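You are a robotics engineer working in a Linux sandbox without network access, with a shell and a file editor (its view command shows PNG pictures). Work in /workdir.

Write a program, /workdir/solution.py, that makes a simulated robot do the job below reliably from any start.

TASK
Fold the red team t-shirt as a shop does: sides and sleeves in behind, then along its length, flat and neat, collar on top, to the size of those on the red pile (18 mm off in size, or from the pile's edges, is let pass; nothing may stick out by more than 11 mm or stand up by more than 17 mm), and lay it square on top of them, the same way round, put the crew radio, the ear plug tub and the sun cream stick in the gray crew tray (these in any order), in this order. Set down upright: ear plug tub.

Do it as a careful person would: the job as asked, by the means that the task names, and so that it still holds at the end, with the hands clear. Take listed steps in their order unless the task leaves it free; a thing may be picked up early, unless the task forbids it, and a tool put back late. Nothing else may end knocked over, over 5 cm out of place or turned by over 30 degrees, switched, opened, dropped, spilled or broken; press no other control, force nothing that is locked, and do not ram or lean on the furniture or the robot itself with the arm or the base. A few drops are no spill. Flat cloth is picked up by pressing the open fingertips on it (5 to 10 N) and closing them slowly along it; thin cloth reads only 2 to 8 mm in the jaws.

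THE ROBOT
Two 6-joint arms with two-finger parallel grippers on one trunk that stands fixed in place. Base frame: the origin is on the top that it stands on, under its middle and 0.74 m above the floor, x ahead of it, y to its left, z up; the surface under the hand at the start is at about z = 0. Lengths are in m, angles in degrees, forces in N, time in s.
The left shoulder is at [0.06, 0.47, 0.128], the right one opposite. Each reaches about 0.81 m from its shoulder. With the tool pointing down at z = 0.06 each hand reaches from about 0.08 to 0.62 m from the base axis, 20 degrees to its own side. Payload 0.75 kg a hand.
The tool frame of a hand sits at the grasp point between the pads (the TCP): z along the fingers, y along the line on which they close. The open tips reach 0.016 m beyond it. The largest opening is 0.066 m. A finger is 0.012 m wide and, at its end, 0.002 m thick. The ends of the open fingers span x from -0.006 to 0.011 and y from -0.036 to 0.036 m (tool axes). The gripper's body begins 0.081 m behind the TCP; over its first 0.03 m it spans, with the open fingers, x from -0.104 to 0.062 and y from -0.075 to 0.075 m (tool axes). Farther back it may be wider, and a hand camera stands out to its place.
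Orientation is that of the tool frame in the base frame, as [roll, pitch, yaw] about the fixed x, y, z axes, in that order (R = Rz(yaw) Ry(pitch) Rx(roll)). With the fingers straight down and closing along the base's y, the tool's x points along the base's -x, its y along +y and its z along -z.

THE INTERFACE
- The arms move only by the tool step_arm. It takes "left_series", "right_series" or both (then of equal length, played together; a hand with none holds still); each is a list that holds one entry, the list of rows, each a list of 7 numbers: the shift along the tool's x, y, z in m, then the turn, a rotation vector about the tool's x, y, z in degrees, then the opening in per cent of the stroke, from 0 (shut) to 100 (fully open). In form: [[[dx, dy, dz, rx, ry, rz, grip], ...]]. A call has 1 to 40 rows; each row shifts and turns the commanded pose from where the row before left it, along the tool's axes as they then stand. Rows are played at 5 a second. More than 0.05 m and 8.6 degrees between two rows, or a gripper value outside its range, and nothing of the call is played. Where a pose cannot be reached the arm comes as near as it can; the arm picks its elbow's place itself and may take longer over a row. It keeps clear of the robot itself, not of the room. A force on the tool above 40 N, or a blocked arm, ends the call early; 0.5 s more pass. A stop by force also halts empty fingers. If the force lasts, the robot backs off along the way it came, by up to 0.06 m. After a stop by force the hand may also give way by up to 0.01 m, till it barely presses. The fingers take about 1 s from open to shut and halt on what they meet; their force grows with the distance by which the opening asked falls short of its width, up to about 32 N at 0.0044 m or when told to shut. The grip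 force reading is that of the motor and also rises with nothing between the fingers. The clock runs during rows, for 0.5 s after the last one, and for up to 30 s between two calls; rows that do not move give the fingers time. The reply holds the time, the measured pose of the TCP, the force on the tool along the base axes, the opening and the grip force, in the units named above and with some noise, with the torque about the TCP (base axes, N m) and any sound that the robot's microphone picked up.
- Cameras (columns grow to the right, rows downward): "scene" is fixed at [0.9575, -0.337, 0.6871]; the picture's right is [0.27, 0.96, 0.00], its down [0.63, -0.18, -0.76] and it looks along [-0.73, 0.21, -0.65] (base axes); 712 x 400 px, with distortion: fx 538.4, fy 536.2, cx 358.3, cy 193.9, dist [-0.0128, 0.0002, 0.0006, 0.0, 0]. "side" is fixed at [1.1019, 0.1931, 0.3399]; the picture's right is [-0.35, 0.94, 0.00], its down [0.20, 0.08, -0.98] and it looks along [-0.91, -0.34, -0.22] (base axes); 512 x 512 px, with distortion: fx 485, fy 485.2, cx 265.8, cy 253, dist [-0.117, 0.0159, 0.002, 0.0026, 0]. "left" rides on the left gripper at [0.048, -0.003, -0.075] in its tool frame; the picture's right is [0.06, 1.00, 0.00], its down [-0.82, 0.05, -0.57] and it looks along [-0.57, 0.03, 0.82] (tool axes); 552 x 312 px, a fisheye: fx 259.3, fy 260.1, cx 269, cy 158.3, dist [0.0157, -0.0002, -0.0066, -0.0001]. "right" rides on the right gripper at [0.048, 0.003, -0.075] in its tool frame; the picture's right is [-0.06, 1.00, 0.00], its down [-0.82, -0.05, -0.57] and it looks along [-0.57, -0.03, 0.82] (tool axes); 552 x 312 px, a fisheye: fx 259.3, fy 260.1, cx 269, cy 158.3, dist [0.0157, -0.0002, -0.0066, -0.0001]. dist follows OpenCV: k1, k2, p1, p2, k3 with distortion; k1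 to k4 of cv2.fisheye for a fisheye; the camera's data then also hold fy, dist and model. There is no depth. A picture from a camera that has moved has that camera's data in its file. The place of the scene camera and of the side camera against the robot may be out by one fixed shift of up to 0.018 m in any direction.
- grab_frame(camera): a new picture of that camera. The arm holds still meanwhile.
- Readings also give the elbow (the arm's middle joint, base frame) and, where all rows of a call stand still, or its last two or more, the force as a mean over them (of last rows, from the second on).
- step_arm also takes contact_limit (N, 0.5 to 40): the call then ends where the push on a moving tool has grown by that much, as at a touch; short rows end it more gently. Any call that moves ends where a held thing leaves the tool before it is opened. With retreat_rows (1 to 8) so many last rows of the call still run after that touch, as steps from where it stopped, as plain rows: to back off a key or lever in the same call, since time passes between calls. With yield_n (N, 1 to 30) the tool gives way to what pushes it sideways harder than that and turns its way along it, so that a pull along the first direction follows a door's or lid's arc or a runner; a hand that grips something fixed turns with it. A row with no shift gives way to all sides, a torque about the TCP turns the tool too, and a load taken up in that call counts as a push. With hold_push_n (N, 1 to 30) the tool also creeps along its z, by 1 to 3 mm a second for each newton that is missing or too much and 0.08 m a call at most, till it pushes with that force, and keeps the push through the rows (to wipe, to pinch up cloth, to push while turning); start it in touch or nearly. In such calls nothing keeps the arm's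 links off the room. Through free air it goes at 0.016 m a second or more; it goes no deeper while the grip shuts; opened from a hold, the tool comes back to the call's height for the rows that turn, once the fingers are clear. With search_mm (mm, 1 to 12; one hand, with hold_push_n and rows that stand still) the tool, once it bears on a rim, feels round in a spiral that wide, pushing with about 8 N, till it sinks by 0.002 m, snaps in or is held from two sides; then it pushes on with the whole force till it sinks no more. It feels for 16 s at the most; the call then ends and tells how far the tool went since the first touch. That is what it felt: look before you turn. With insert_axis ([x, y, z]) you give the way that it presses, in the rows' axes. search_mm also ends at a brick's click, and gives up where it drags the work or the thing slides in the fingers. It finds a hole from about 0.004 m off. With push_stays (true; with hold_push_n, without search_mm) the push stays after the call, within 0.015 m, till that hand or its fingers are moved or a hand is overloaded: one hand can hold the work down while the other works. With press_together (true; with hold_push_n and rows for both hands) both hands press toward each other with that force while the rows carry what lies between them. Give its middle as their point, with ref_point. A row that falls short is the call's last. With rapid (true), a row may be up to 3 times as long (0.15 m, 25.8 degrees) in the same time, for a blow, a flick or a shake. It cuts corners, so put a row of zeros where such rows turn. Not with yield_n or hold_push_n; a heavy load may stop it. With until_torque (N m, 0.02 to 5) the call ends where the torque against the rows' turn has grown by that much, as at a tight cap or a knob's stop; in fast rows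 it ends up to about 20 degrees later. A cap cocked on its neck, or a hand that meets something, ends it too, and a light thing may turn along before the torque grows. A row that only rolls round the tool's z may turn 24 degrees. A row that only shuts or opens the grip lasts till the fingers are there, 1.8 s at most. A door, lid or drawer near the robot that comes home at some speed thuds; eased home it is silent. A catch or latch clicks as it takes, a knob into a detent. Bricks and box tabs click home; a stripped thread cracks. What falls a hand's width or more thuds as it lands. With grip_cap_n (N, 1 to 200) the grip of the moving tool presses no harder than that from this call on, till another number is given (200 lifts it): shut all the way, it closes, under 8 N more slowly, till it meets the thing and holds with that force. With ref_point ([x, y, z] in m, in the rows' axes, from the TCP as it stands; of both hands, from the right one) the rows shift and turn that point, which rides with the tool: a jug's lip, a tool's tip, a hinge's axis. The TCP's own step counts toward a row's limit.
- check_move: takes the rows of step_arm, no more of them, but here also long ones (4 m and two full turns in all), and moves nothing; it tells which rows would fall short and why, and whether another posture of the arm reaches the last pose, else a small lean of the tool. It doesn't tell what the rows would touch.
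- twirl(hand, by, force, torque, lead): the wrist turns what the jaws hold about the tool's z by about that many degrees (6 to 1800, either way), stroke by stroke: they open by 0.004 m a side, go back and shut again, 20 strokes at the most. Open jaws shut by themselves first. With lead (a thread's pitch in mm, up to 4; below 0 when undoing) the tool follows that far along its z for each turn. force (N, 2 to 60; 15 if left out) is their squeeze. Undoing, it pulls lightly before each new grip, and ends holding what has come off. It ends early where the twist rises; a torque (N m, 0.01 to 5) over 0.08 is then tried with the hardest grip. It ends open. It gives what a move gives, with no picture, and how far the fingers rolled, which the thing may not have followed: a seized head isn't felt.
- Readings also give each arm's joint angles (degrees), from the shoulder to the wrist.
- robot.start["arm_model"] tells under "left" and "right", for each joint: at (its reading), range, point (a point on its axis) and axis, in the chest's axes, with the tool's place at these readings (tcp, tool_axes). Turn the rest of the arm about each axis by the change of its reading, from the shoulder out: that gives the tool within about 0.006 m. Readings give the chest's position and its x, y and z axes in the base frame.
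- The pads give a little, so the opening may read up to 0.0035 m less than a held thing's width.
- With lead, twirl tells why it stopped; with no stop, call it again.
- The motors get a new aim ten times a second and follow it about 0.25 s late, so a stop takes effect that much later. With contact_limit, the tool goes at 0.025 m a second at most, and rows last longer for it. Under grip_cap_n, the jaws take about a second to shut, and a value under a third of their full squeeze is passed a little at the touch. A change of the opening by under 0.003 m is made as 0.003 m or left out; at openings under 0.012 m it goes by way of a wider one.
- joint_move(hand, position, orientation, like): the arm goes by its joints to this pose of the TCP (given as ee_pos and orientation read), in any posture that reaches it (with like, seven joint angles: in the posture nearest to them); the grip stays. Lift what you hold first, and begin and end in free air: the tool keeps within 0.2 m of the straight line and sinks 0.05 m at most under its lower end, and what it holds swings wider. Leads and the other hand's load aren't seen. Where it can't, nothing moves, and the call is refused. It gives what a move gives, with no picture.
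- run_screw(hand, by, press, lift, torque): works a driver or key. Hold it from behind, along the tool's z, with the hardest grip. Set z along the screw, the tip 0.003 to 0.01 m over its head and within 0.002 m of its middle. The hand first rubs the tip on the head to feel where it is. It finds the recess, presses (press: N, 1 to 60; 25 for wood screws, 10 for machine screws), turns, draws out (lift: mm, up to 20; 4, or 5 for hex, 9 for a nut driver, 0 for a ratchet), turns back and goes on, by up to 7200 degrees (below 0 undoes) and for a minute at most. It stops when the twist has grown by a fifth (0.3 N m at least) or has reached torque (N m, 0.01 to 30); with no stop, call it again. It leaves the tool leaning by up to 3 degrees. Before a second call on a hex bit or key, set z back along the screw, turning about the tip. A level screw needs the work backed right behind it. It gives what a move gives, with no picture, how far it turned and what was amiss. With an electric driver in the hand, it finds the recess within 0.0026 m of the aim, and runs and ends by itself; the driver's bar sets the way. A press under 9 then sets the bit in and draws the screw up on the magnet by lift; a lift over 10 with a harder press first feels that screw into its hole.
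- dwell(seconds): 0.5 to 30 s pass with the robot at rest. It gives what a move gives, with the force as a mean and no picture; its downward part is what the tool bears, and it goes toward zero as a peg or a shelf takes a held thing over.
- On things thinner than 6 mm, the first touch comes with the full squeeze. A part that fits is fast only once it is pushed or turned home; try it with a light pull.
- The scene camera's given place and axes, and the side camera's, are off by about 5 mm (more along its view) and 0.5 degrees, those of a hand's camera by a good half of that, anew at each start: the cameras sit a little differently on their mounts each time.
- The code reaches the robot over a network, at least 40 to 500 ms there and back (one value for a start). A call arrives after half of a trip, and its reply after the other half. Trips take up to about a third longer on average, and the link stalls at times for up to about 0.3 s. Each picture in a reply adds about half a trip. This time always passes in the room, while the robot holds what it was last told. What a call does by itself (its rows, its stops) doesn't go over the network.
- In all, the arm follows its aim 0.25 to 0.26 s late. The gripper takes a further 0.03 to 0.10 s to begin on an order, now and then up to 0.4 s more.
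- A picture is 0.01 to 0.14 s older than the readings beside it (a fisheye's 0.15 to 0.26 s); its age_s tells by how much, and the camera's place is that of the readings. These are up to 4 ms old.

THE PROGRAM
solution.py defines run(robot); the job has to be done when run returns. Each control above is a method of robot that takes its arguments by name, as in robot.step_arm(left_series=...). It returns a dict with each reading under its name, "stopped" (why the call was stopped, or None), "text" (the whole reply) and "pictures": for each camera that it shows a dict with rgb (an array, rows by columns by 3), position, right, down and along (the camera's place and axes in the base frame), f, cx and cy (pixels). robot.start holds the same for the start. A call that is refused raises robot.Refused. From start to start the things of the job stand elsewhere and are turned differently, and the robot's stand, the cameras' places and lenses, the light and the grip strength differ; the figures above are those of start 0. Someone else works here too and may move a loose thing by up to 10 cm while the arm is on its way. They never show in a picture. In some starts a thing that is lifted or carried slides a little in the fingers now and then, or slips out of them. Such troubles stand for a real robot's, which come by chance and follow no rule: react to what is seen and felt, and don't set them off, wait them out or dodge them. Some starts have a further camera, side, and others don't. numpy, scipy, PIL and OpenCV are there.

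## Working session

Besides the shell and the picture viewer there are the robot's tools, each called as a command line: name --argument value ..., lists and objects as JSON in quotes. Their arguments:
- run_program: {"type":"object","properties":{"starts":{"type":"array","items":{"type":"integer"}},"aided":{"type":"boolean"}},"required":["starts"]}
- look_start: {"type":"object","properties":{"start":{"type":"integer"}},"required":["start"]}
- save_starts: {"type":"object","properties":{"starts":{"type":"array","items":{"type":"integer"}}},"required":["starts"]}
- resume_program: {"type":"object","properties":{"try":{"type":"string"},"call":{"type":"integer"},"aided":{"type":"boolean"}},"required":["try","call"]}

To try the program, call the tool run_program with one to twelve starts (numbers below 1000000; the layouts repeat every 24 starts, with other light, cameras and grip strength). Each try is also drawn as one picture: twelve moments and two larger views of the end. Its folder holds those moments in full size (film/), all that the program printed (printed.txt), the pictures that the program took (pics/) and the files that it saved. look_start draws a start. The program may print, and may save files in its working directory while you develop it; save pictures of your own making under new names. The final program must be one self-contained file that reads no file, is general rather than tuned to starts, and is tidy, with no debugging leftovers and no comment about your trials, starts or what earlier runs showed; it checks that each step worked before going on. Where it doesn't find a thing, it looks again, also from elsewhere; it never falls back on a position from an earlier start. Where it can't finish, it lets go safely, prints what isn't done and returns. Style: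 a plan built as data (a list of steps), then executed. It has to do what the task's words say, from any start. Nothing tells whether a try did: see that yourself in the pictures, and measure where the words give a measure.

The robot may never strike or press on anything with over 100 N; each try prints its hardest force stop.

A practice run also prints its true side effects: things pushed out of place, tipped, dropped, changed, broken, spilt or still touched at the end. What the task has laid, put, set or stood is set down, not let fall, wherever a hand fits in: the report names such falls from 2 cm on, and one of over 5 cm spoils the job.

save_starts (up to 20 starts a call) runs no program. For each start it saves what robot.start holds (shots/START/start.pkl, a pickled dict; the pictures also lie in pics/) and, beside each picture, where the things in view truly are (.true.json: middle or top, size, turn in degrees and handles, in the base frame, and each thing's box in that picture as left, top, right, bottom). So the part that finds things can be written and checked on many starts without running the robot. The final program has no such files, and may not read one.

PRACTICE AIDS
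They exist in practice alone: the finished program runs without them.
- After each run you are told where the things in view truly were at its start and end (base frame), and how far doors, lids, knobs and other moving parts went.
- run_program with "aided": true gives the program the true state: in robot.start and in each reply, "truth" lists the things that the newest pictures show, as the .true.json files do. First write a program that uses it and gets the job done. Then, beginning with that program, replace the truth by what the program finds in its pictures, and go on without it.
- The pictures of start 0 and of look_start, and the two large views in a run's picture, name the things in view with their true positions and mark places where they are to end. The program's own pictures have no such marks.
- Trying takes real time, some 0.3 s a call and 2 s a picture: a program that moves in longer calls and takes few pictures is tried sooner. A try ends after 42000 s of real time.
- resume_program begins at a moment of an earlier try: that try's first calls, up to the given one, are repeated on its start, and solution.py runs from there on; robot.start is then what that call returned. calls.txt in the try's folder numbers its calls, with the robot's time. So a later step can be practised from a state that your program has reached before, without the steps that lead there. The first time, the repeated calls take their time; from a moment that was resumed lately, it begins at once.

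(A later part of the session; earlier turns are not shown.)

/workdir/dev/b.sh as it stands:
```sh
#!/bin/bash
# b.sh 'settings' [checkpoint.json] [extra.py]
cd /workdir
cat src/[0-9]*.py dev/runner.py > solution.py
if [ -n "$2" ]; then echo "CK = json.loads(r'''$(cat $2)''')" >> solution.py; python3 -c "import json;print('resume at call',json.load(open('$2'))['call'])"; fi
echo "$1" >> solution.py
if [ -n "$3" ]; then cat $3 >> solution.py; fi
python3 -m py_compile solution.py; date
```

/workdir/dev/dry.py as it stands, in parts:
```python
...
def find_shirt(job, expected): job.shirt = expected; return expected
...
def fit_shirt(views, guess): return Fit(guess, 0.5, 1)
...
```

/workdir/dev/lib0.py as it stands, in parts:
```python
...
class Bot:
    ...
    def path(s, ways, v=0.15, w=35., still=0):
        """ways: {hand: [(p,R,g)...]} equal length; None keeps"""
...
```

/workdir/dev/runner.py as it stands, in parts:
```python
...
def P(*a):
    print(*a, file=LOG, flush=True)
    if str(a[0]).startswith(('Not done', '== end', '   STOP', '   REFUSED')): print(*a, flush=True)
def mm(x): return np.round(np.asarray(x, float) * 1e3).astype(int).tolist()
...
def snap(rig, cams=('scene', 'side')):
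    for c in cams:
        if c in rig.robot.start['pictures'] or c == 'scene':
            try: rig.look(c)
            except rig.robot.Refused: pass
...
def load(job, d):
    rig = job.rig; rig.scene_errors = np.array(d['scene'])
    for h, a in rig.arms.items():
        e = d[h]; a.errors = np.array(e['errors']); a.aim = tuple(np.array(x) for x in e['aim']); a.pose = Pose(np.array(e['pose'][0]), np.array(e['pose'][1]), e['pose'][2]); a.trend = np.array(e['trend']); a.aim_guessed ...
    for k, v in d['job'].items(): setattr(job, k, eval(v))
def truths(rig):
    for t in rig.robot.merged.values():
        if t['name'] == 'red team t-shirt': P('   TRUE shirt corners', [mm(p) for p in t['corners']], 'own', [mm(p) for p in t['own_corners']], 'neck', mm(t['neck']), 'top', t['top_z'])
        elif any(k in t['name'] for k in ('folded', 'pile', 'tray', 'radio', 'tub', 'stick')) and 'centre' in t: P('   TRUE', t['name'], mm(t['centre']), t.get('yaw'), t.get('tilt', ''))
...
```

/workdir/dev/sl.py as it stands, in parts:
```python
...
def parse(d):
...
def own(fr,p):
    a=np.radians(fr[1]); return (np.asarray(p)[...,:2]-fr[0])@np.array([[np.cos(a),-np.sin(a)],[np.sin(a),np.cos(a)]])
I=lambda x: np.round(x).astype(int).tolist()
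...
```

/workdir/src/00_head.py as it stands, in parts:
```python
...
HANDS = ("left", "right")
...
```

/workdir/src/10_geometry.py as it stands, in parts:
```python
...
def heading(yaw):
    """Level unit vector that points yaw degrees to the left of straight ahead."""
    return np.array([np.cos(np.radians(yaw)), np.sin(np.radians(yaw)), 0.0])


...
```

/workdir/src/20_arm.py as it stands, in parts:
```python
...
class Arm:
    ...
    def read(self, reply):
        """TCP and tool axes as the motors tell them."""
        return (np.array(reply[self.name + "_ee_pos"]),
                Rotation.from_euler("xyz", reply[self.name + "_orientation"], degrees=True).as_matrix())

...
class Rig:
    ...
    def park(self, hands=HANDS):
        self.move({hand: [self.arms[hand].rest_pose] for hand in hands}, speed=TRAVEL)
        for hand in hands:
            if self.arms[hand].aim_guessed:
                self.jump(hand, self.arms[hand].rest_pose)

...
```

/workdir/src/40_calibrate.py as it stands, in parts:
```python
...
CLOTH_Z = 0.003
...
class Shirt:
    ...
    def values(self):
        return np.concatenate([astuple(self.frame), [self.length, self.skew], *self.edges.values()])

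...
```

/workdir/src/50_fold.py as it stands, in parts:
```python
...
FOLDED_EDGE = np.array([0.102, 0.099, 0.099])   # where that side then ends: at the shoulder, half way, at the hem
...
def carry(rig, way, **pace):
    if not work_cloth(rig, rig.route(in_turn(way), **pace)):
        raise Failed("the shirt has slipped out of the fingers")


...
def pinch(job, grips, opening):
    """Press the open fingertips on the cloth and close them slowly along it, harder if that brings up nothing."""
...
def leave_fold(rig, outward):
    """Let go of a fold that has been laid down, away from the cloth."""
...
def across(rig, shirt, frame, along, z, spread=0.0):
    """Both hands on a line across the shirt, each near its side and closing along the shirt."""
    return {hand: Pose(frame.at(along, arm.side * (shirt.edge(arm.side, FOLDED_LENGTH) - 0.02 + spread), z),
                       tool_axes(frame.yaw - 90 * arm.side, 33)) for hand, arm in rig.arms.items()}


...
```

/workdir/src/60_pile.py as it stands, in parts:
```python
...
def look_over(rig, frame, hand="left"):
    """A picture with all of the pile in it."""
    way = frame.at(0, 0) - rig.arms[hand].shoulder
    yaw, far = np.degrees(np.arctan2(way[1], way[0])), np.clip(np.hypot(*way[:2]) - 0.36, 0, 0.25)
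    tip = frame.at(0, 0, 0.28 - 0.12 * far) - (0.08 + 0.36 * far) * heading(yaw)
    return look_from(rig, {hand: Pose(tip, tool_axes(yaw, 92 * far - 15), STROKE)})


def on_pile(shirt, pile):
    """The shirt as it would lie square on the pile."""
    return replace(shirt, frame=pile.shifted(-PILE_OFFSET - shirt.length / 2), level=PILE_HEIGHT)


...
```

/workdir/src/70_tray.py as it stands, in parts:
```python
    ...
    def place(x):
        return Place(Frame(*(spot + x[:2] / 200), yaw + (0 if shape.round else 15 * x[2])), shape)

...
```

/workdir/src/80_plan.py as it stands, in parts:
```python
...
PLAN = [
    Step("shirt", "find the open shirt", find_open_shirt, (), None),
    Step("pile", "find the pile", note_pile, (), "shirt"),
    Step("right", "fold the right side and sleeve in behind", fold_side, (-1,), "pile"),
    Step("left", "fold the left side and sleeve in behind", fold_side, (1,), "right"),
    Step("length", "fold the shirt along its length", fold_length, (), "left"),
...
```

```bash
cd /workdir; ls shots | tr '\n' ' '; ls shots/$(ls shots | head -1) shots/$(ls shots | head -1)/pics; python3 - <<'E'
import glob,json
L={}
for d in glob.glob('shots/*'):
    n=int(d.split('/')[-1].replace('start',''))
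    for f in glob.glob(d+'/pics/*.true.json'):
        T=json.load(open(f)); T=T if isinstance(T,list) else T.get('things',T)
        for t in T:
            if t['name']=='crew radio': L[n%24]=[round(x,3) for x in t['centre'][:2]]
print(dict(sorted(L.items())))
E
```

```text
0 1 10 11 12 13 14 15 16 17 18 19 2 20 21 22 23 3 4 5 6 7 8 9 shots/0:
pics
start.pkl

shots/0/pics:
000_left.json
000_left.png
000_left.true.json
000_right.json
000_right.png
000_right.true.json
000_scene.json
000_scene.png
000_scene.true.json
000_side.json
000_side.png
000_side.true.json
{0: [0.506, -0.208], 1: [0.417, -0.208], 2: [0.384, -0.236], 3: [0.499, -0.222], 4: [0.504, -0.226], 5: [0.503, -0.244], 6: [0.505, -0.224], 7: [0.572, -0.248], 8: [0.502, -0.259], 9: [0.572, -0.193], 10: [0.517, -0.218], 11: [0.523, -0.219], 12: [0.506, -0.24], 13: [0.547, -0.202], 14: [0.389, -0.239], 15: [0.566, -0.198], 16: [0.372, -0.196], 17: [0.422, -0.208], 18: [0.463, -0.238], 19: [0.562, -0.198], 20: [0.508, -0.21], 21: [0.514, -0.242], 22: [0.521, -0.218], 23: [0.563, -0.211]}
```

```bash
cd /workdir; cat > dev/x_lay2.py <<'E'
RADIO_AT = {0: [0.506, -0.208], 1: [0.417, -0.208], 2: [0.384, -0.236], 3: [0.499, -0.222], 4: [0.504, -0.226], 5: [0.503, -0.244], 6: [0.505, -0.224], 7: [0.572, -0.248], 8: [0.502, -0.259], 9: [0.572, -0.193], 10: [0.517, -0.218], 11: [0.523, -0.219], 12: [0.506, -0.24], 13: [0.547, -0.202], 14: [0.389, -0.239], 15: [0.566, -0.198], 16: [0.372, -0.196], 17: [0.422, -0.208], 18: [0.463, -0.238], 19: [0.562, -0.198], 20: [0.508, -0.21], 21: [0.514, -0.242], 22: [0.521, -0.218], 23: [0.563, -0.211]}
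def layout(robot):
    c = next(t['centre'][:2] for t in robot.start['truth'] if t['name'] == 'crew radio')
    return min(RADIO_AT, key=lambda k: np.linalg.norm(np.subtract(RADIO_AT[k], c)))
def lay_variant(job):
    rig, pile = job.rig, job.pile
    k = layout(rig.robot) % len(VARIANTS); P('   VARIANT', k)
    shirt = find_shirt(job, job.shirt)
    pinch(job, across(rig, shirt, shirt.frame, shirt.length - 0.014, CLOTH_Z + 0.004), 0.04)
    for i, part in enumerate(VARIANTS[k]):
        if i: snap(rig); P('   SPLIT', [mm(t['centre']) for t in rig.robot.merged.values() if 'folded' in t['name']], [(mm(t['own_corners'][:2]), mm(t['neck'])) for t in rig.robot.merged.values() if 'neck' in t])
        carry(rig, [across(rig, shirt, pile, along / 1e3, z / 1e3, 0.002) for along, z in part], speed=0.245, turn_speed=42)
    leave_fold(rig, heading(pile.yaw))
    views = []
    for hand in HANDS:
        views += look_over(rig, pile, hand)
        rig.park([hand])
    job.shirt = fit_shirt(views, on_pile(replace(shirt, edges=dict.fromkeys(shirt.edges, FOLDED_EDGE), skew=0), pile)).values
PLAN[6] = PLAN[6]._replace(action=lay_variant)
E
cat > /tmp/v.py <<'E'
LOW = [(-152,35),(-146,58),(-136,83),(-124,108)]
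END = [(32,184),(53,158),(71,133),(85,110),(95,90),(102,75),(106,60)]
VARIANTS = [
 [LOW+[(-108,130),(-92,150),(-76,172),(-62,212),(-48,252),(-14,242),(10,209)], END],
 [[(-152,35),(-148,60),(-142,90),(-135,120),(-127,150),(-119,180),(-110,222),(-100,264),(-76,258),(-42,234),(-4,206)], END],
 [LOW+[(-114,132),(-104,155),(-96,176),(-87,218),(-77,261),(-50,252),(-20,228),(8,203)], END],
]
E
cat /tmp/v.py dev/x_lay2.py > /tmp/x.py; dev/b.sh "STOP='lay'; SIDES=()" "" /tmp/x.py
cat > dev/sp.py <<'E'
import sys,glob,re,json,subprocess,numpy as np
sys.path.insert(0,'/workdir/dev')
from sl import parse,own,I
rows=[]
for a in sys.argv[1:]:
  for d in sorted(glob.glob(f'runs/{a}*')):
    L=open(d+'/log.txt').read(); o=parse(d)
    if 'lay' not in o or 'N' not in o['lay']: print(d,'-'); continue
    k=re.search(r'VARIANT (\d+)',L); f,l=o['fetch'],o['lay']; up0=f['up']; s=''
    for m in re.finditer(r'   SPLIT (\[.*\]) (\[\(.*\)\])',L):
        S=eval(m[1]); (H,N),=eval(m[2]); up=max(S,key=lambda c:c[2]); H=np.array(H,float)
        s+=f" split: slide {I(own(up0,np.array(up,float))[0])} hem {I(own(up0,H)[:,0])} z{I(H[:,2])} neck {I(own(up0,np.array(N,float))[0])} z{N[2]} |"
    C=own(l['up'],l['C']); near=C[np.argsort(C[:,0])[:2]]; far=C[np.argsort(C[:,0])[2:]]
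    rows.append(f"V{k[1] if k else '-'} {d[5:].replace('_start','/')} f-t {I(own(up0,f['fit'][0])[0])} gap {I(-122-own(up0,f['C'])[:,0].max())} |{s} slide {I(own(up0,l['up'][0])[0])} hem {I(own(l['up'],l['O'][:2])[:,0])} z{I(l['O'][:2,2])} neck {I(own(l['up'],l['N']))} far {I(far[:,0])} v {I(np.sort(near[:,1]))} {I(np.sort(far[:,1]))} w {I(np.ptp(near[:,1]))} top {l['top']}".replace(', ',','))
print('\n'.join(sorted(rows)))
E
```

```text
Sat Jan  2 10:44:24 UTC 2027
```

run_program --starts '[168,169,170,171,172,173,174,175,176,177,178,179]' --aided true

```text
start 168: the program ran to its end; ended at 252 s after 155 calls; force stops 0; side effects: te pile was pushed out of place; picture: runs/071_start168/film.png
truly, at the start (base frame, m): red team t-shirt middle [0.321, 0.1, 0.002], its own corners (two of the hem, then the upper outer ends) [[0.581, -0.082, 0.002], [0.581, 0.282, 0.003], [0.194, 0.374, 0.003], [0.194, -0.174, 0.003]], the middle of its top edge [0.097, 0.1, 0.002], 100% lying open; crew radio middle [0.506, -0.208, 0.015], turned 96.0 degrees; gray crew tray top [0.335, -0.3, 0.004], turned 90.0 degrees; ear plug tub middle [0.49, -0.286, 0.023], turned 103.0 degrees; sun cream stick middle [0.475, -0.392, 0.035], turned 111.0 degrees; folded team t-shirt middle [0.342, 0.545, 0.031], turned 118.0 degrees; folded team t-shirt middle [0.346, 0.542, 0.01], turned 116.0 degrees; gray crew tray middle [0.335, -0.3, 0.015], turned 90.0 degrees
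truly, at the end (base frame, m): red team t-shirt middle [0.526, 0.032, 0.051], its own corners (two of the hem, then the upper outer ends) [[0.418, -0.016, 0.049], [0.406, 0.071, 0.049], [0.466, -0.008, 0.053], [0.487, 0.075, 0.051]], the middle of its top edge [0.401, 0.029, 0.046], 29% lying open; crew radio middle [0.506, -0.208, 0.015], turned 96.0 degrees; gray crew tray top [0.335, -0.3, 0.004], turned 90.0 degrees; ear plug tub middle [0.49, -0.286, 0.023], turned 103.0 degrees; sun cream stick middle [0.475, -0.392, 0.035], turned 111.0 degrees; gray crew tray middle [0.335, -0.3, 0.015], turned 90.0 degrees
== end t=252 real=846 call=155

start 169: the program ran to its end; ended at 250 s after 150 calls; force stops 0; side effects: te pile was pushed out of place; picture: runs/071_start169/film.png
truly, at the start (base frame, m): red team t-shirt middle [0.321, 0.05, 0.002], its own corners (two of the hem, then the upper outer ends) [[0.581, -0.132, 0.002], [0.581, 0.232, 0.003], [0.194, 0.324, 0.003], [0.194, -0.224, 0.003]], the middle of its top edge [0.097, 0.05, 0.002], 100% lying open; crew radio middle [0.417, -0.208, 0.015], turned 77.0 degrees; gray crew tray top [0.335, -0.35, 0.004], turned 90.0 degrees; ear plug tub middle [0.501, -0.335, 0.023], turned 73.0 degrees; sun cream stick middle [0.539, -0.415, 0.035], turned 76.0 degrees; folded team t-shirt middle [0.359, 0.49, 0.031], turned 91.0 degrees; folded team t-shirt middle [0.362, 0.486, 0.01], turned 89.0 degrees; gray crew tray middle [0.335, -0.35, 0.015], turned 90.0 degrees
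truly, at the end (base frame, m): red team t-shirt middle [0.516, 0.038, 0.051], its own corners (two of the hem, then the upper outer ends) [[0.401, -0.008, 0.051], [0.393, 0.081, 0.052], [0.456, 0.013, 0.05], [0.482, 0.067, 0.048]], the middle of its top edge [0.402, 0.027, 0.048], 30% lying open; crew radio middle [0.417, -0.208, 0.015], turned 77.0 degrees; gray crew tray top [0.335, -0.35, 0.004], turned 90.0 degrees; ear plug tub middle [0.501, -0.335, 0.023], turned 73.0 degrees; sun cream stick middle [0.539, -0.415, 0.035], turned 76.0 degrees; gray crew tray middle [0.335, -0.35, 0.015], turned 90.0 degrees
== end t=249 real=817 call=150

start 170: the program ran to its end; ended at 312 s after 148 calls; force stops 0; side effects: te pile was pushed out of place; picture: runs/071_start170/film.png
truly, at the start (base frame, m): red team t-shirt middle [0.321, 0.0, 0.002], its own corners (two of the hem, then the upper outer ends) [[0.581, -0.182, 0.002], [0.581, 0.182, 0.003], [0.194, 0.274, 0.003], [0.194, -0.274, 0.003]], the middle of its top edge [0.097, 0.0, 0.002], 100% lying open; crew radio middle [0.384, -0.236, 0.015], turned 80.0 degrees; gray crew tray top [0.335, -0.4, 0.004], turned 90.0 degrees; ear plug tub middle [0.477, -0.397, 0.023], turned 66.0 degrees; sun cream stick middle [0.53, -0.316, 0.035], turned 85.0 degrees; folded team t-shirt middle [0.406, 0.4, 0.031], turned 89.0 degrees; folded team t-shirt middle [0.409, 0.398, 0.01], turned 87.0 degrees; gray crew tray middle [0.335, -0.4, 0.015], turned 90.0 degrees
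truly, at the end (base frame, m): red team t-shirt middle [0.493, 0.017, 0.053], its own corners (two of the hem, then the upper outer ends) [[0.37, -0.004, 0.051], [0.37, 0.034, 0.052], [0.446, -0.05, 0.055], [0.462, 0.068, 0.05]], the middle of its top edge [0.376, 0.018, 0.054], 26% lying open; crew radio middle [0.384, -0.236, 0.015], turned 80.0 degrees; gray crew tray top [0.335, -0.4, 0.004], turned 90.0 degrees; ear plug tub middle [0.477, -0.397, 0.023], turned 66.0 degrees; sun cream stick middle [0.53, -0.316, 0.035], turned 85.0 degrees; gray crew tray middle [0.335, -0.4, 0.015], turned 90.0 degrees
   STOP 84 step_arm stopped in row 9 (right hand): the held thing left the tool; the commanded pose is now the measured one | time_s: 163.3 left_ee_pos: [0.3433, 0.1063, 0.02] left_orientation: [177.8, 33.6, 87.9] left_ft_force: [-0.3, 0.4, 4.0] left_wrist_torque: [0.04, 0.03, -0.05] left_width: 0.0142 left_grip_force: 1.3 left_joint angles: [42.2, 19.7, 0.0, 113.1, 48.6, 31.9, -88.1] left_elbow: [0.1759, 0.3649, 0.3899] r
== end t=310 real=928 call=148

start 171: the program ran to its end; ended at 256 s after 153 calls; force stops 0; side effects: te pile was pushed out of place; picture: runs/071_start171/film.png
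truly, at the start (base frame, m): red team t-shirt middle [0.321, 0.1, 0.002], its own corners (two of the hem, then the upper outer ends) [[0.581, -0.082, 0.002], [0.581, 0.282, 0.003], [0.194, 0.374, 0.003], [0.194, -0.174, 0.003]], the middle of its top edge [0.097, 0.1, 0.002], 100% lying open; crew radio middle [0.499, -0.222, 0.015], turned 85.0 degrees; gray crew tray top [0.335, -0.3, 0.004], turned 90.0 degrees; ear plug tub middle [0.527, -0.3, 0.023], turned 117.0 degrees; sun cream stick middle [0.49, -0.369, 0.035], turned 118.0 degrees; gray crew tray middle [0.335, -0.3, 0.015], turned 90.0 degrees
truly, at the end (base frame, m): red team t-shirt middle [0.517, 0.047, 0.053], its own corners (two of the hem, then the upper outer ends) [[0.406, 0.008, 0.056], [0.396, 0.093, 0.049], [0.475, 0.018, 0.051], [0.472, 0.072, 0.049]], the middle of its top edge [0.4, 0.039, 0.051], 28% lying open; crew radio middle [0.499, -0.222, 0.015], turned 85.0 degrees; gray crew tray top [0.335, -0.3, 0.004], turned 90.0 degrees; ear plug tub middle [0.527, -0.3, 0.023], turned 117.0 degrees; sun cream stick middle [0.49, -0.369, 0.035], turned 118.0 degrees; gray crew tray middle [0.335, -0.3, 0.015], turned 90.0 degrees
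   STOP 84 step_arm stopped in row 9 (left hand): the held thing left the tool; the commanded pose is now the measured one | time_s: 126.7 left_ee_pos: [0.3394, 0.1193, 0.0191] left_orientation: [178.6, 33.2, 87.8] left_ft_force: [-0.9, 0.4, 3.8] left_wrist_torque: [0.06, -0.12, 0.03] left_width: 0.0156 left_grip_force: 0.5 left_joint angles: [40.9, 18.5, 0.0, 115.2, 49.1, 33.0, -89.9] left_elbow: [0.175, 0.371, 0.3939] r
== end t=256 real=803 call=153

start 172: the program ran to its end; ended at 268 s after 153 calls; force stops 0; side effects: te pile was pushed out of place; picture: runs/071_start172/film.png
truly, at the start (base frame, m): red team t-shirt middle [0.321, 0.05, 0.002], its own corners (two of the hem, then the upper outer ends) [[0.581, -0.132, 0.002], [0.581, 0.232, 0.003], [0.194, 0.324, 0.003], [0.194, -0.224, 0.003]], the middle of its top edge [0.097, 0.05, 0.002], 100% lying open; crew radio middle [0.504, -0.226, 0.015], turned 84.0 degrees; gray crew tray top [0.335, -0.35, 0.004], turned 90.0 degrees; ear plug tub middle [0.504, -0.359, 0.023], turned 110.0 degrees; sun cream stick middle [0.48, -0.448, 0.035], turned 98.0 degrees; folded team t-shirt middle [0.397, 0.485, 0.031], turned 78.0 degrees; folded team t-shirt middle [0.399, 0.486, 0.01], turned 75.0 degrees; gray crew tray middle [0.335, -0.35, 0.015], turned 90.0 degrees
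truly, at the end (base frame, m): red team t-shirt middle [0.488, 0.049, 0.052], its own corners (two of the hem, then the upper outer ends) [[0.374, 0.024, 0.053], [0.369, 0.117, 0.051], [0.413, 0.03, 0.054], [0.448, 0.088, 0.047]], the middle of its top edge [0.373, 0.026, 0.055], 29% lying open; crew radio middle [0.504, -0.226, 0.015], turned 84.0 degrees; gray crew tray top [0.335, -0.35, 0.004], turned 90.0 degrees; ear plug tub middle [0.504, -0.359, 0.023], turned 110.0 degrees; sun cream stick middle [0.48, -0.448, 0.035], turned 98.0 degrees; gray crew tray middle [0.335, -0.35, 0.015], turned 90.0 degrees; folded team t-shirt middle [0.477, 0.051, 0.031], turned 91.0 degrees
   STOP 84 step_arm stopped in row 9 (right hand): the held thing left the tool; the commanded pose is now the measured one | time_s: 132.0 left_ee_pos: [0.3355, 0.129, 0.0218] left_orientation: [177.6, 33.9, 91.0] left_ft_force: [-1.4, 0.6, 4.4] left_wrist_torque: [0.06, -0.07, 0.01] left_width: 0.0138 left_grip_force: 1.2 left_joint angles: [40.9, 15.9, 0.0, 119.3, 52.3, 29.3, -90.6] left_elbow: [0.165, 0.3791, 0.4] righ
== end t=267 real=824 call=153

start 173: the program ran to its end; ended at 282 s after 153 calls; force stops 0; side effects: te pile was pushed out of place; picture: runs/071_start173/film.png
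truly, at the start (base frame, m): red team t-shirt middle [0.321, 0.05, 0.002], its own corners (two of the hem, then the upper outer ends) [[0.581, -0.132, 0.002], [0.581, 0.232, 0.003], [0.194, 0.324, 0.003], [0.194, -0.224, 0.003]], the middle of its top edge [0.097, 0.05, 0.002], 100% lying open; crew radio middle [0.503, -0.244, 0.015], turned 109.0 degrees; gray crew tray top [0.335, -0.35, 0.004], turned 90.0 degrees; ear plug tub middle [0.556, -0.337, 0.023], turned 82.0 degrees; sun cream stick middle [0.512, -0.41, 0.035], turned 86.0 degrees; gray crew tray middle [0.335, -0.35, 0.015], turned 90.0 degrees
truly, at the end (base frame, m): red team t-shirt middle [0.488, 0.036, 0.052], its own corners (two of the hem, then the upper outer ends) [[0.364, 0.005, 0.055], [0.372, 0.076, 0.051], [0.434, -0.007, 0.055], [0.452, 0.093, 0.052]], the middle of its top edge [0.373, 0.022, 0.055], 27% lying open; crew radio middle [0.503, -0.244, 0.015], turned 109.0 degrees; gray crew tray top [0.335, -0.35, 0.004], turned 90.0 degrees; ear plug tub middle [0.556, -0.337, 0.023], turned 82.0 degrees; sun cream stick middle [0.512, -0.41, 0.035], turned 86.0 degrees; gray crew tray middle [0.335, -0.35, 0.015], turned 90.0 degrees
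   STOP 84 step_arm stopped in row 9 (left hand): the held thing left the tool; the commanded pose is now the measured one | time_s: 140.7 left_ee_pos: [0.3413, 0.1276, 0.0242] left_orientation: [178.8, 35.0, 90.4] left_ft_force: [-0.5, 1.1, 4.5] left_wrist_torque: [0.01, 0.12, -0.15] left_width: 0.0154 left_grip_force: 0.1 left_joint angles: [39.5, 16.8, 0.0, 117.6, 53.3, 32.0, -92.8] left_elbow: [0.171, 0.3781, 0.3982] 
== end t=281 real=833 call=153

start 174: the program ran to its end; ended at 268 s after 153 calls; force stops 0; side effects: te pile was pushed out of place; picture: runs/071_start174/film.png
truly, at the start (base frame, m): red team t-shirt middle [0.321, 0.05, 0.002], its own corners (two of the hem, then the upper outer ends) [[0.581, -0.132, 0.002], [0.581, 0.232, 0.003], [0.194, 0.324, 0.003], [0.194, -0.224, 0.003]], the middle of its top edge [0.097, 0.05, 0.002], 100% lying open; crew radio middle [0.505, -0.224, 0.015], turned 74.0 degrees; gray crew tray top [0.335, -0.35, 0.004], turned 90.0 degrees; ear plug tub middle [0.508, -0.324, 0.023], turned 78.0 degrees; sun cream stick middle [0.516, -0.421, 0.035], turned 109.0 degrees; folded team t-shirt middle [0.322, 0.493, 0.031], turned 117.0 degrees; folded team t-shirt middle [0.325, 0.491, 0.01], turned 115.0 degrees; gray crew tray middle [0.335, -0.35, 0.015], turned 90.0 degrees
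truly, at the end (base frame, m): red team t-shirt middle [0.495, 0.041, 0.052], its own corners (two of the hem, then the upper outer ends) [[0.371, -0.002, 0.051], [0.375, 0.081, 0.051], [0.441, -0.004, 0.055], [0.463, 0.099, 0.051]], the middle of its top edge [0.378, 0.036, 0.049], 28% lying open; crew radio middle [0.505, -0.224, 0.015], turned 74.0 degrees; gray crew tray top [0.335, -0.35, 0.004], turned 90.0 degrees; ear plug tub middle [0.508, -0.324, 0.023], turned 78.0 degrees; sun cream stick middle [0.516, -0.421, 0.035], turned 109.0 degrees; gray crew tray middle [0.335, -0.35, 0.015], turned 90.0 degrees
   STOP 84 step_arm stopped in row 9 (left hand): the held thing left the tool; the commanded pose is now the measured one | time_s: 131.3 left_ee_pos: [0.3416, 0.127, 0.0198] left_orientation: [177.0, 33.9, 86.1] left_ft_force: [0.3, 0.5, 2.6] left_wrist_torque: [0.04, -0.01, -0.06] left_width: 0.0149 left_grip_force: 0.3 left_joint angles: [39.7, 17.7, 0.0, 116.7, 51.6, 32.5, -94.8] left_elbow: [0.1741, 0.3748, 0.3959] 
== end t=267 real=871 call=153

start 175: the program ran to its end; ended at 280 s after 162 calls; force stops 0; side effects: te pile was pushed out of place; picture: runs/071_start175/film.png
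truly, at the start (base frame, m): red team t-shirt middle [0.371, 0.05, 0.002], its own corners (two of the hem, then the upper outer ends) [[0.631, -0.132, 0.002], [0.631, 0.232, 0.003], [0.244, 0.324, 0.003], [0.244, -0.224, 0.003]], the middle of its top edge [0.147, 0.05, 0.002], 100% lying open; crew radio middle [0.572, -0.248, 0.015], turned 88.0 degrees; gray crew tray top [0.385, -0.35, 0.004], turned 90.0 degrees; ear plug tub middle [0.521, -0.332, 0.023], turned 91.0 degrees; sun cream stick middle [0.578, -0.406, 0.035], turned 102.0 degrees; gray crew tray middle [0.385, -0.35, 0.015], turned 90.0 degrees
truly, at the end (base frame, m): red team t-shirt middle [0.487, 0.029, 0.052], its own corners (two of the hem, then the upper outer ends) [[0.366, -0.021, 0.051], [0.369, 0.082, 0.052], [0.424, -0.007, 0.053], [0.447, 0.075, 0.051]], the middle of its top edge [0.37, 0.035, 0.05], 28% lying open; crew radio middle [0.572, -0.248, 0.015], turned 88.0 degrees; gray crew tray top [0.385, -0.35, 0.004], turned 90.0 degrees; ear plug tub middle [0.521, -0.332, 0.023], turned 91.0 degrees; sun cream stick middle [0.578, -0.406, 0.035], turned 102.0 degrees; gray crew tray middle [0.385, -0.35, 0.015], turned 90.0 degrees
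   STOP 90 step_arm stopped in row 7 (right hand): the held thing left the tool; the commanded pose is now the measured one | time_s: 143.6 left_ee_pos: [0.35, 0.1235, 0.0267] left_orientation: [-178.8, 36.5, 95.8] left_ft_force: [-0.3, 0.8, 3.7] left_wrist_torque: [0.05, 0.11, -0.12] left_width: 0.0293 left_grip_force: 0.1 left_joint angles: [38.9, 17.6, 0.0, 116.5, 55.9, 31.9, -91.0] left_elbow: [0.1749, 0.3771, 0.3962] 
   STOP 145 step_arm stopped in row 7 (right hand): the held thing left the tool; the commanded pose is now the measured one | time_s: 252.5 left_ee_pos: [0.3351, 0.121, 0.0301] left_orientation: [-178.6, 36.6, 92.3] left_ft_force: [2.2, 0.3, 3.0] left_wrist_torque: [0.04, 0.11, -0.1] left_width: 0.0199 left_grip_force: 0.9 left_joint angles: [39.9, 16.6, 0.0, 117.4, 55.6, 33.6, -92.6] left_elbow: [0.1691, 0.379, 0.399] rig
== end t=279 real=854 call=162

start 176: the program ran to its end; ended at 324 s after 168 calls; force stops 1, the hardest at 40 N; side effects: te pile was pushed out of place; picture: runs/071_start176/film.png
truly, at the start (base frame, m): red team t-shirt middle [0.321, 0.05, 0.002], its own corners (two of the hem, then the upper outer ends) [[0.581, -0.132, 0.002], [0.581, 0.232, 0.003], [0.194, 0.324, 0.003], [0.194, -0.224, 0.003]], the middle of its top edge [0.097, 0.05, 0.002], 100% lying open; crew radio middle [0.502, -0.259, 0.015], turned 82.0 degrees; gray crew tray top [0.335, -0.35, 0.004], turned 90.0 degrees; ear plug tub middle [0.541, -0.353, 0.023], turned 69.0 degrees; sun cream stick middle [0.482, -0.428, 0.035], turned 88.0 degrees; folded team t-shirt middle [0.359, 0.476, 0.031], turned 70.0 degrees; folded team t-shirt middle [0.36, 0.47, 0.01], turned 67.0 degrees; gray crew tray middle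 [0.335, -0.35, 0.015], turned 90.0 degrees
truly, at the end (base frame, m): red team t-shirt middle [0.491, 0.036, 0.051], its own corners (two of the hem, then the upper outer ends) [[0.366, -0.01, 0.052], [0.374, 0.096, 0.052], [0.429, 0.001, 0.052], [0.444, 0.064, 0.047]], the middle of its top edge [0.376, 0.033, 0.049], 30% lying open; crew radio middle [0.502, -0.259, 0.015], turned 82.0 degrees; gray crew tray top [0.335, -0.35, 0.004], turned 90.0 degrees; ear plug tub middle [0.541, -0.353, 0.023], turned 69.0 degrees; sun cream stick middle [0.482, -0.428, 0.035], turned 88.0 degrees; gray crew tray middle [0.335, -0.35, 0.015], turned 90.0 degrees
   STOP 84 step_arm stopped in row 8 (left hand): the held thing left the tool; the commanded pose is now the measured one | time_s: 149.5 left_ee_pos: [0.3412, 0.1302, 0.0212] left_orientation: [177.8, 34.0, 90.4] left_ft_force: [1.0, 0.4, 3.6] left_wrist_torque: [-0.03, 0.2, -0.14] left_width: 0.0226 left_grip_force: 0.0 left_joint angles: [39.9, 16.7, 0.0, 118.2, 52.1, 30.5, -91.6] left_elbow: [0.1699, 0.3779, 0.398] r
   STOP 109 step_arm stopped in row 8 (left hand): the force on the tool passed its limit at 40 N (the readings are from after the stop); the commanded pose is now the measured one | time_s: 209.4 left_ee_pos: [0.2224, 0.281, 0.019] left_orientation: [-178.1, 27.7, 178.5] left_ft_force: [4.0, -3.9, -1.3] left_wrist_torque: [-0.04, -0.04, 0.04] left_width: 0.0656 left_grip_force: 0.0 left_joint angles: [68.8, -9.3, 0.0, 151.8, -48.1, 33.9, 106.5] left_elbow: [0.0638, 0.4611, 0.43
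   STOP 151 step_arm stopped in row 7 (left hand): the held thing left the tool; the commanded pose is now the measured one | time_s: 293.4 left_ee_pos: [0.3312, 0.1278, 0.0236] left_orientation: [178.5, 33.8, 89.1] left_ft_force: [-1.7, 1.6, 3.4] left_wrist_torque: [-0.06, -0.01, 0.12] left_width: 0.019 left_grip_force: 0.3 left_joint angles: [40.8, 16.0, 0.0, 118.5, 51.2, 31.7, -91.0] left_elbow: [0.1661, 0.379, 0.4] rig
== end t=322 real=919 call=168

start 177: the program ran to its end; ended at 286 s after 164 calls; force stops 0; side effects: te pile was pushed out of place; picture: runs/071_start177/film.png
truly, at the start (base frame, m): red team t-shirt middle [0.371, 0.1, 0.002], its own corners (two of the hem, then the upper outer ends) [[0.631, -0.082, 0.002], [0.631, 0.282, 0.003], [0.244, 0.374, 0.003], [0.244, -0.174, 0.003]], the middle of its top edge [0.147, 0.1, 0.002], 100% lying open; crew radio middle [0.572, -0.193, 0.015], turned 92.0 degrees; gray crew tray top [0.385, -0.3, 0.004], turned 90.0 degrees; ear plug tub middle [0.528, -0.337, 0.023], turned 80.0 degrees; sun cream stick middle [0.548, -0.406, 0.035], turned 70.0 degrees; folded team t-shirt middle [0.359, 0.529, 0.031], turned 73.0 degrees; folded team t-shirt middle [0.36, 0.527, 0.01], turned 71.0 degrees; gray crew tray middle [0.385, -0.3, 0.015], turned 90.0 degrees
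truly, at the end (base frame, m): red team t-shirt middle [0.507, 0.033, 0.051], its own corners (two of the hem, then the upper outer ends) [[0.386, -0.005, 0.051], [0.395, 0.098, 0.049], [0.45, -0.02, 0.055], [0.474, 0.061, 0.05]], the middle of its top edge [0.386, 0.037, 0.049], 29% lying open; crew radio middle [0.572, -0.193, 0.015], turned 92.0 degrees; gray crew tray top [0.385, -0.3, 0.004], turned 90.0 degrees; ear plug tub middle [0.528, -0.337, 0.023], turned 80.0 degrees; sun cream stick middle [0.548, -0.406, 0.035], turned 70.0 degrees; gray crew tray middle [0.385, -0.3, 0.015], turned 90.0 degrees
   STOP 90 step_arm stopped in row 9 (left hand): the held thing left the tool; the commanded pose is now the measured one | time_s: 139.4 left_ee_pos: [0.3327, 0.1267, 0.0189] left_orientation: [-179.6, 33.1, 88.4] left_ft_force: [-1.4, 0.9, 3.1] left_wrist_torque: [-0.06, -0.17, 0.16] left_width: 0.0151 left_grip_force: 0.4 left_joint angles: [40.2, 17.7, 0.0, 116.5, 49.6, 34.4, -90.6] left_elbow: [0.1729, 0.3739, 0.396
== end t=285 real=896 call=164

start 178: the program ran to its end; ended at 265 s after 150 calls; force stops 0; side effects: te pile was pushed out of place; picture: runs/071_start178/film.png
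truly, at the start (base frame, m): red team t-shirt middle [0.321, 0.05, 0.002], its own corners (two of the hem, then the upper outer ends) [[0.581, -0.132, 0.002], [0.581, 0.232, 0.003], [0.194, 0.324, 0.003], [0.194, -0.224, 0.003]], the middle of its top edge [0.097, 0.05, 0.002], 100% lying open; crew radio middle [0.517, -0.218, 0.015], turned 97.0 degrees; gray crew tray top [0.335, -0.35, 0.004], turned 90.0 degrees; ear plug tub middle [0.475, -0.324, 0.023], turned 108.0 degrees; sun cream stick middle [0.548, -0.419, 0.035], turned 105.0 degrees; folded team t-shirt middle [0.397, 0.475, 0.031], turned 108.0 degrees; folded team t-shirt middle [0.399, 0.465, 0.01], turned 105.0 degrees; gray crew tray middle [0.335, -0.35, 0.015], turned 90.0 degrees
truly, at the end (base frame, m): red team t-shirt middle [0.506, 0.045, 0.052], its own corners (two of the hem, then the upper outer ends) [[0.386, 0.003, 0.049], [0.399, 0.102, 0.048], [0.447, -0.002, 0.055], [0.454, 0.089, 0.05]], the middle of its top edge [0.382, 0.036, 0.046], 29% lying open; crew radio middle [0.517, -0.218, 0.015], turned 97.0 degrees; gray crew tray top [0.335, -0.35, 0.004], turned 90.0 degrees; ear plug tub middle [0.475, -0.324, 0.023], turned 108.0 degrees; sun cream stick middle [0.548, -0.419, 0.035], turned 105.0 degrees; gray crew tray middle [0.335, -0.35, 0.015], turned 90.0 degrees
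== end t=264 real=769 call=150

start 179: the program ran to its end; ended at 241 s after 153 calls; force stops 0; side effects: te pile was pushed out of place; picture: runs/071_start179/film.png
truly, at the start (base frame, m): red team t-shirt middle [0.321, 0.1, 0.002], its own corners (two of the hem, then the upper outer ends) [[0.581, -0.082, 0.002], [0.581, 0.282, 0.003], [0.194, 0.374, 0.003], [0.194, -0.174, 0.003]], the middle of its top edge [0.097, 0.1, 0.002], 100% lying open; crew radio middle [0.523, -0.219, 0.015], turned 91.0 degrees; gray crew tray top [0.335, -0.3, 0.004], turned 90.0 degrees; ear plug tub middle [0.53, -0.288, 0.023], turned 92.0 degrees; sun cream stick middle [0.504, -0.351, 0.035], turned 94.0 degrees; gray crew tray middle [0.335, -0.3, 0.015], turned 90.0 degrees
truly, at the end (base frame, m): red team t-shirt middle [0.498, 0.055, 0.052], its own corners (two of the hem, then the upper outer ends) [[0.377, 0.023, 0.05], [0.377, 0.097, 0.051], [0.442, 0.012, 0.055], [0.466, 0.066, 0.046]], the middle of its top edge [0.386, 0.032, 0.05], 29% lying open; crew radio middle [0.523, -0.219, 0.015], turned 91.0 degrees; gray crew tray top [0.335, -0.3, 0.004], turned 90.0 degrees; ear plug tub middle [0.53, -0.288, 0.023], turned 92.0 degrees; sun cream stick middle [0.504, -0.351, 0.035], turned 94.0 degrees; gray crew tray middle [0.335, -0.3, 0.015], turned 90.0 degrees
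   STOP 84 step_arm stopped in row 8 (left hand): the held thing left the tool; the commanded pose is now the measured one | time_s: 118.1 left_ee_pos: [0.3418, 0.1245, 0.0248] left_orientation: [179.4, 35.0, 88.7] left_ft_force: [-1.9, 0.9, 2.7] left_wrist_torque: [0.05, -0.13, 0.03] left_width: 0.023 left_grip_force: 0.2 left_joint angles: [39.3, 17.7, 0.0, 116.0, 52.4, 34.3, -93.3] left_elbow: [0.175, 0.376, 0.3961] ri
== end t=241 real=809 call=153
```

```bash
cd /workdir; python3 dev/sp.py 070 071 | cut -c1-300; grep -H "Not done" runs/071*/log.txt | cut -c1-200
```

```text
V- 070/145 f-t 3 gap 21 | slide 0 hem [-99,-95] z[52,51] neck [-99,-11] far [125,129] v [-100,101] [-98,94] w 201 top 0.074
V- 070/148 f-t 0 gap 33 | slide 0 hem [-112,-102] z[49,51] neck [-99,-12] far [123,126] v [-106,104] [-106,94] w 210 top 0.086
V- 070/155 f-t 6 gap 25 | slide 17 hem [-126,-123] z[46,52] neck [-114,-30] far [104,114] v [-109,105] [-96,95] w 213 top 0.074
V- 070/156 f-t -1 gap 42 | slide 7 hem [-97,-99] z[50,51] neck [-97,-4] far [122,131] v [-117,107] [-96,102] w 224 top 0.074
V- 070/160 f-t 2 gap 22 | slide 22 hem [-132,-135] z[40,46] neck [-124,-31] far [93,110] v [-112,104] [-94,100] w 217 top 0.072
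V- 070/161 f-t 5 gap 34 | slide 0 hem [-94,-95] z[50,51] neck [-87,-16] far [129,138] v [-117,94] [-101,90] w 210 top 0.077
V- 070/166 f-t 0 gap 43 | slide 0 hem [-100,-89] z[50,51] neck [-96,-4] far [129,138] v [-100,114] [-106,87] w 215 top 0.071
V- 070/167 f-t -2 gap 37 | slide 0 hem [-111,-91] z[46,50] neck [-106,4] far [122,135] v [-103,119] [-102,94] w 222 top 0.072
V- 070/170 f-t 3 gap 16 | slide 1 hem [-95,-81] z[46,54] neck [-97,3] far [129,129] v [-108,95] [-96,90] w 203 top 0.074
V- 070/173 f-t -2 gap 14 | slide 0 hem [-105,-101] z[54,51] neck [-95,-21] far [125,134] v [-111,96] [-95,93] w 207 top 0.071
V- 070/177 f-t 6 gap 17 | slide 0 hem [-105,-99] z[50,50] neck [-104,-9] far [126,128] v [-106,115] [-96,95] w 221 top 0.076
V- 070/181 f-t 7 gap 28 | slide 20 hem [-127,-134] z[44,45] neck [-126,-7] far [100,112] v [-115,104] [-95,97] w 219 top 0.072
V0 071/168 f-t 1 gap 30 | split: slide 0 hem [-76,-88] z[48,48] neck -93 z43 | slide 0 hem [-75,-87] z[49,49] neck [-92,-6] far [129,150] v [-118,108] [-95,99] w 226 top 0.071
V0 071/171 f-t 5 gap 21 | split: slide 32 hem [-83,-87] z[56,48] neck -87 z49 | slide 32 hem [-113,-120] z[56,49] neck [-118,-2] far [101,106] v [-118,117] [-98,97] w 235 top 0.075
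V0 071/174 f-t 0 gap 17 | split: slide 0 hem [-103,-103] z[51,51] neck -96 z49 | slide 0 hem [-102,-101] z[51,51] neck [-97,-13] far [129,130] v [-112,96] [-106,87] w 208 top 0.074
V0 071/177 f-t 4 gap 24 | split: slide 0 hem [-92,-82] z[51,47] neck -91 z46 | slide 0 hem [-90,-81] z[51,49] neck [-90,3] far [131,137] v [-94,123] [-106,96] w 217 top 0.076
V1 071/169 f-t 2 gap 38 | split: slide 0 hem [-123,-131] z[47,43] neck -121 z46 | slide 0 hem [-98,-104] z[51,52] neck [-96,-9] far [125,125] v [-111,107] [-107,101] w 218 top 0.075
V1 071/172 f-t -2 gap 18 | split: slide 0 hem [-117,-120] z[52,49] neck -120 z55 | slide 0 hem [-103,-107] z[53,51] neck [-104,-23] far [118,122] v [-119,118] [-106,90] w 236 top 0.076
V1 071/175 f-t 4 gap 14 | split: slide 0 hem [-130,-134] z[39,41] neck -132 z38 | slide 0 hem [-106,-108] z[51,52] neck [-105,-4] far [124,130] v [-116,107] [-99,89] w 223 top 0.073
V1 071/178 f-t 6 gap 25 | split: slide 0 hem [-119,-96] z[52,48] neck -124 z43 | slide 0 hem [-103,-90] z[49,48] neck [-107,-14] far [129,132] v [-117,94] [-97,91] w 211 top 0.072
V2 071/170 f-t 4 gap 18 | split: slide 0 hem [-115,-113] z[49,50] neck -110 z50 | slide 0 hem [-110,-110] z[51,52] neck [-104,-5] far [120,125] v [-100,94] [-95,90] w 194 top 0.071
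V2 071/173 f-t -1 gap 10 | split: slide 0 hem [-121,-111] z[54,50] neck -114 z53 | slide 0 hem [-112,-106] z[55,51] neck [-103,-24] far [117,130] v [-108,96] [-93,95] w 204 top 0.075
V2 071/176 f-t -7 gap 19 | split: slide 0 hem [-128,-123] z[47,50] neck -119 z49 | slide 0 hem [-117,-111] z[52,52] neck [-108,-8] far [117,126] v [-106,117] [-108,89] w 223 top 0.07
V2 071/179 f-t 5 gap 22 | split: slide 7 hem [-126,-123] z[37,43] neck -121 z42 | slide 7 hem [-116,-114] z[50,51] neck [-107,-24] far [114,127] v [-106,104] [-94,94] w 210 top 0.075
```

```bash
cd /workdir
cat > /tmp/v.py <<'E'
END = [(29,182),(51,157),(69,132),(82,109),(92,89),(99,74),(103,60)]
VARIANTS = [
 [[(-152,35),(-146,58),(-136,83),(-124,108),(-114,132),(-104,155),(-96,176),(-87,218),(-77,261),(-50,252),(-20,228),(6,203)]+END],
 [[(-152,35),(-147,59),(-139,85),(-130,112),(-121,142),(-111,175),(-101,218),(-90,262),(-63,255),(-30,231),(2,204)]+END],
]
E
cat /tmp/v.py dev/x_lay2.py > /tmp/x.py; dev/b.sh "SIDES=()" "" /tmp/x.py
```

```text
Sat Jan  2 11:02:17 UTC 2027
```

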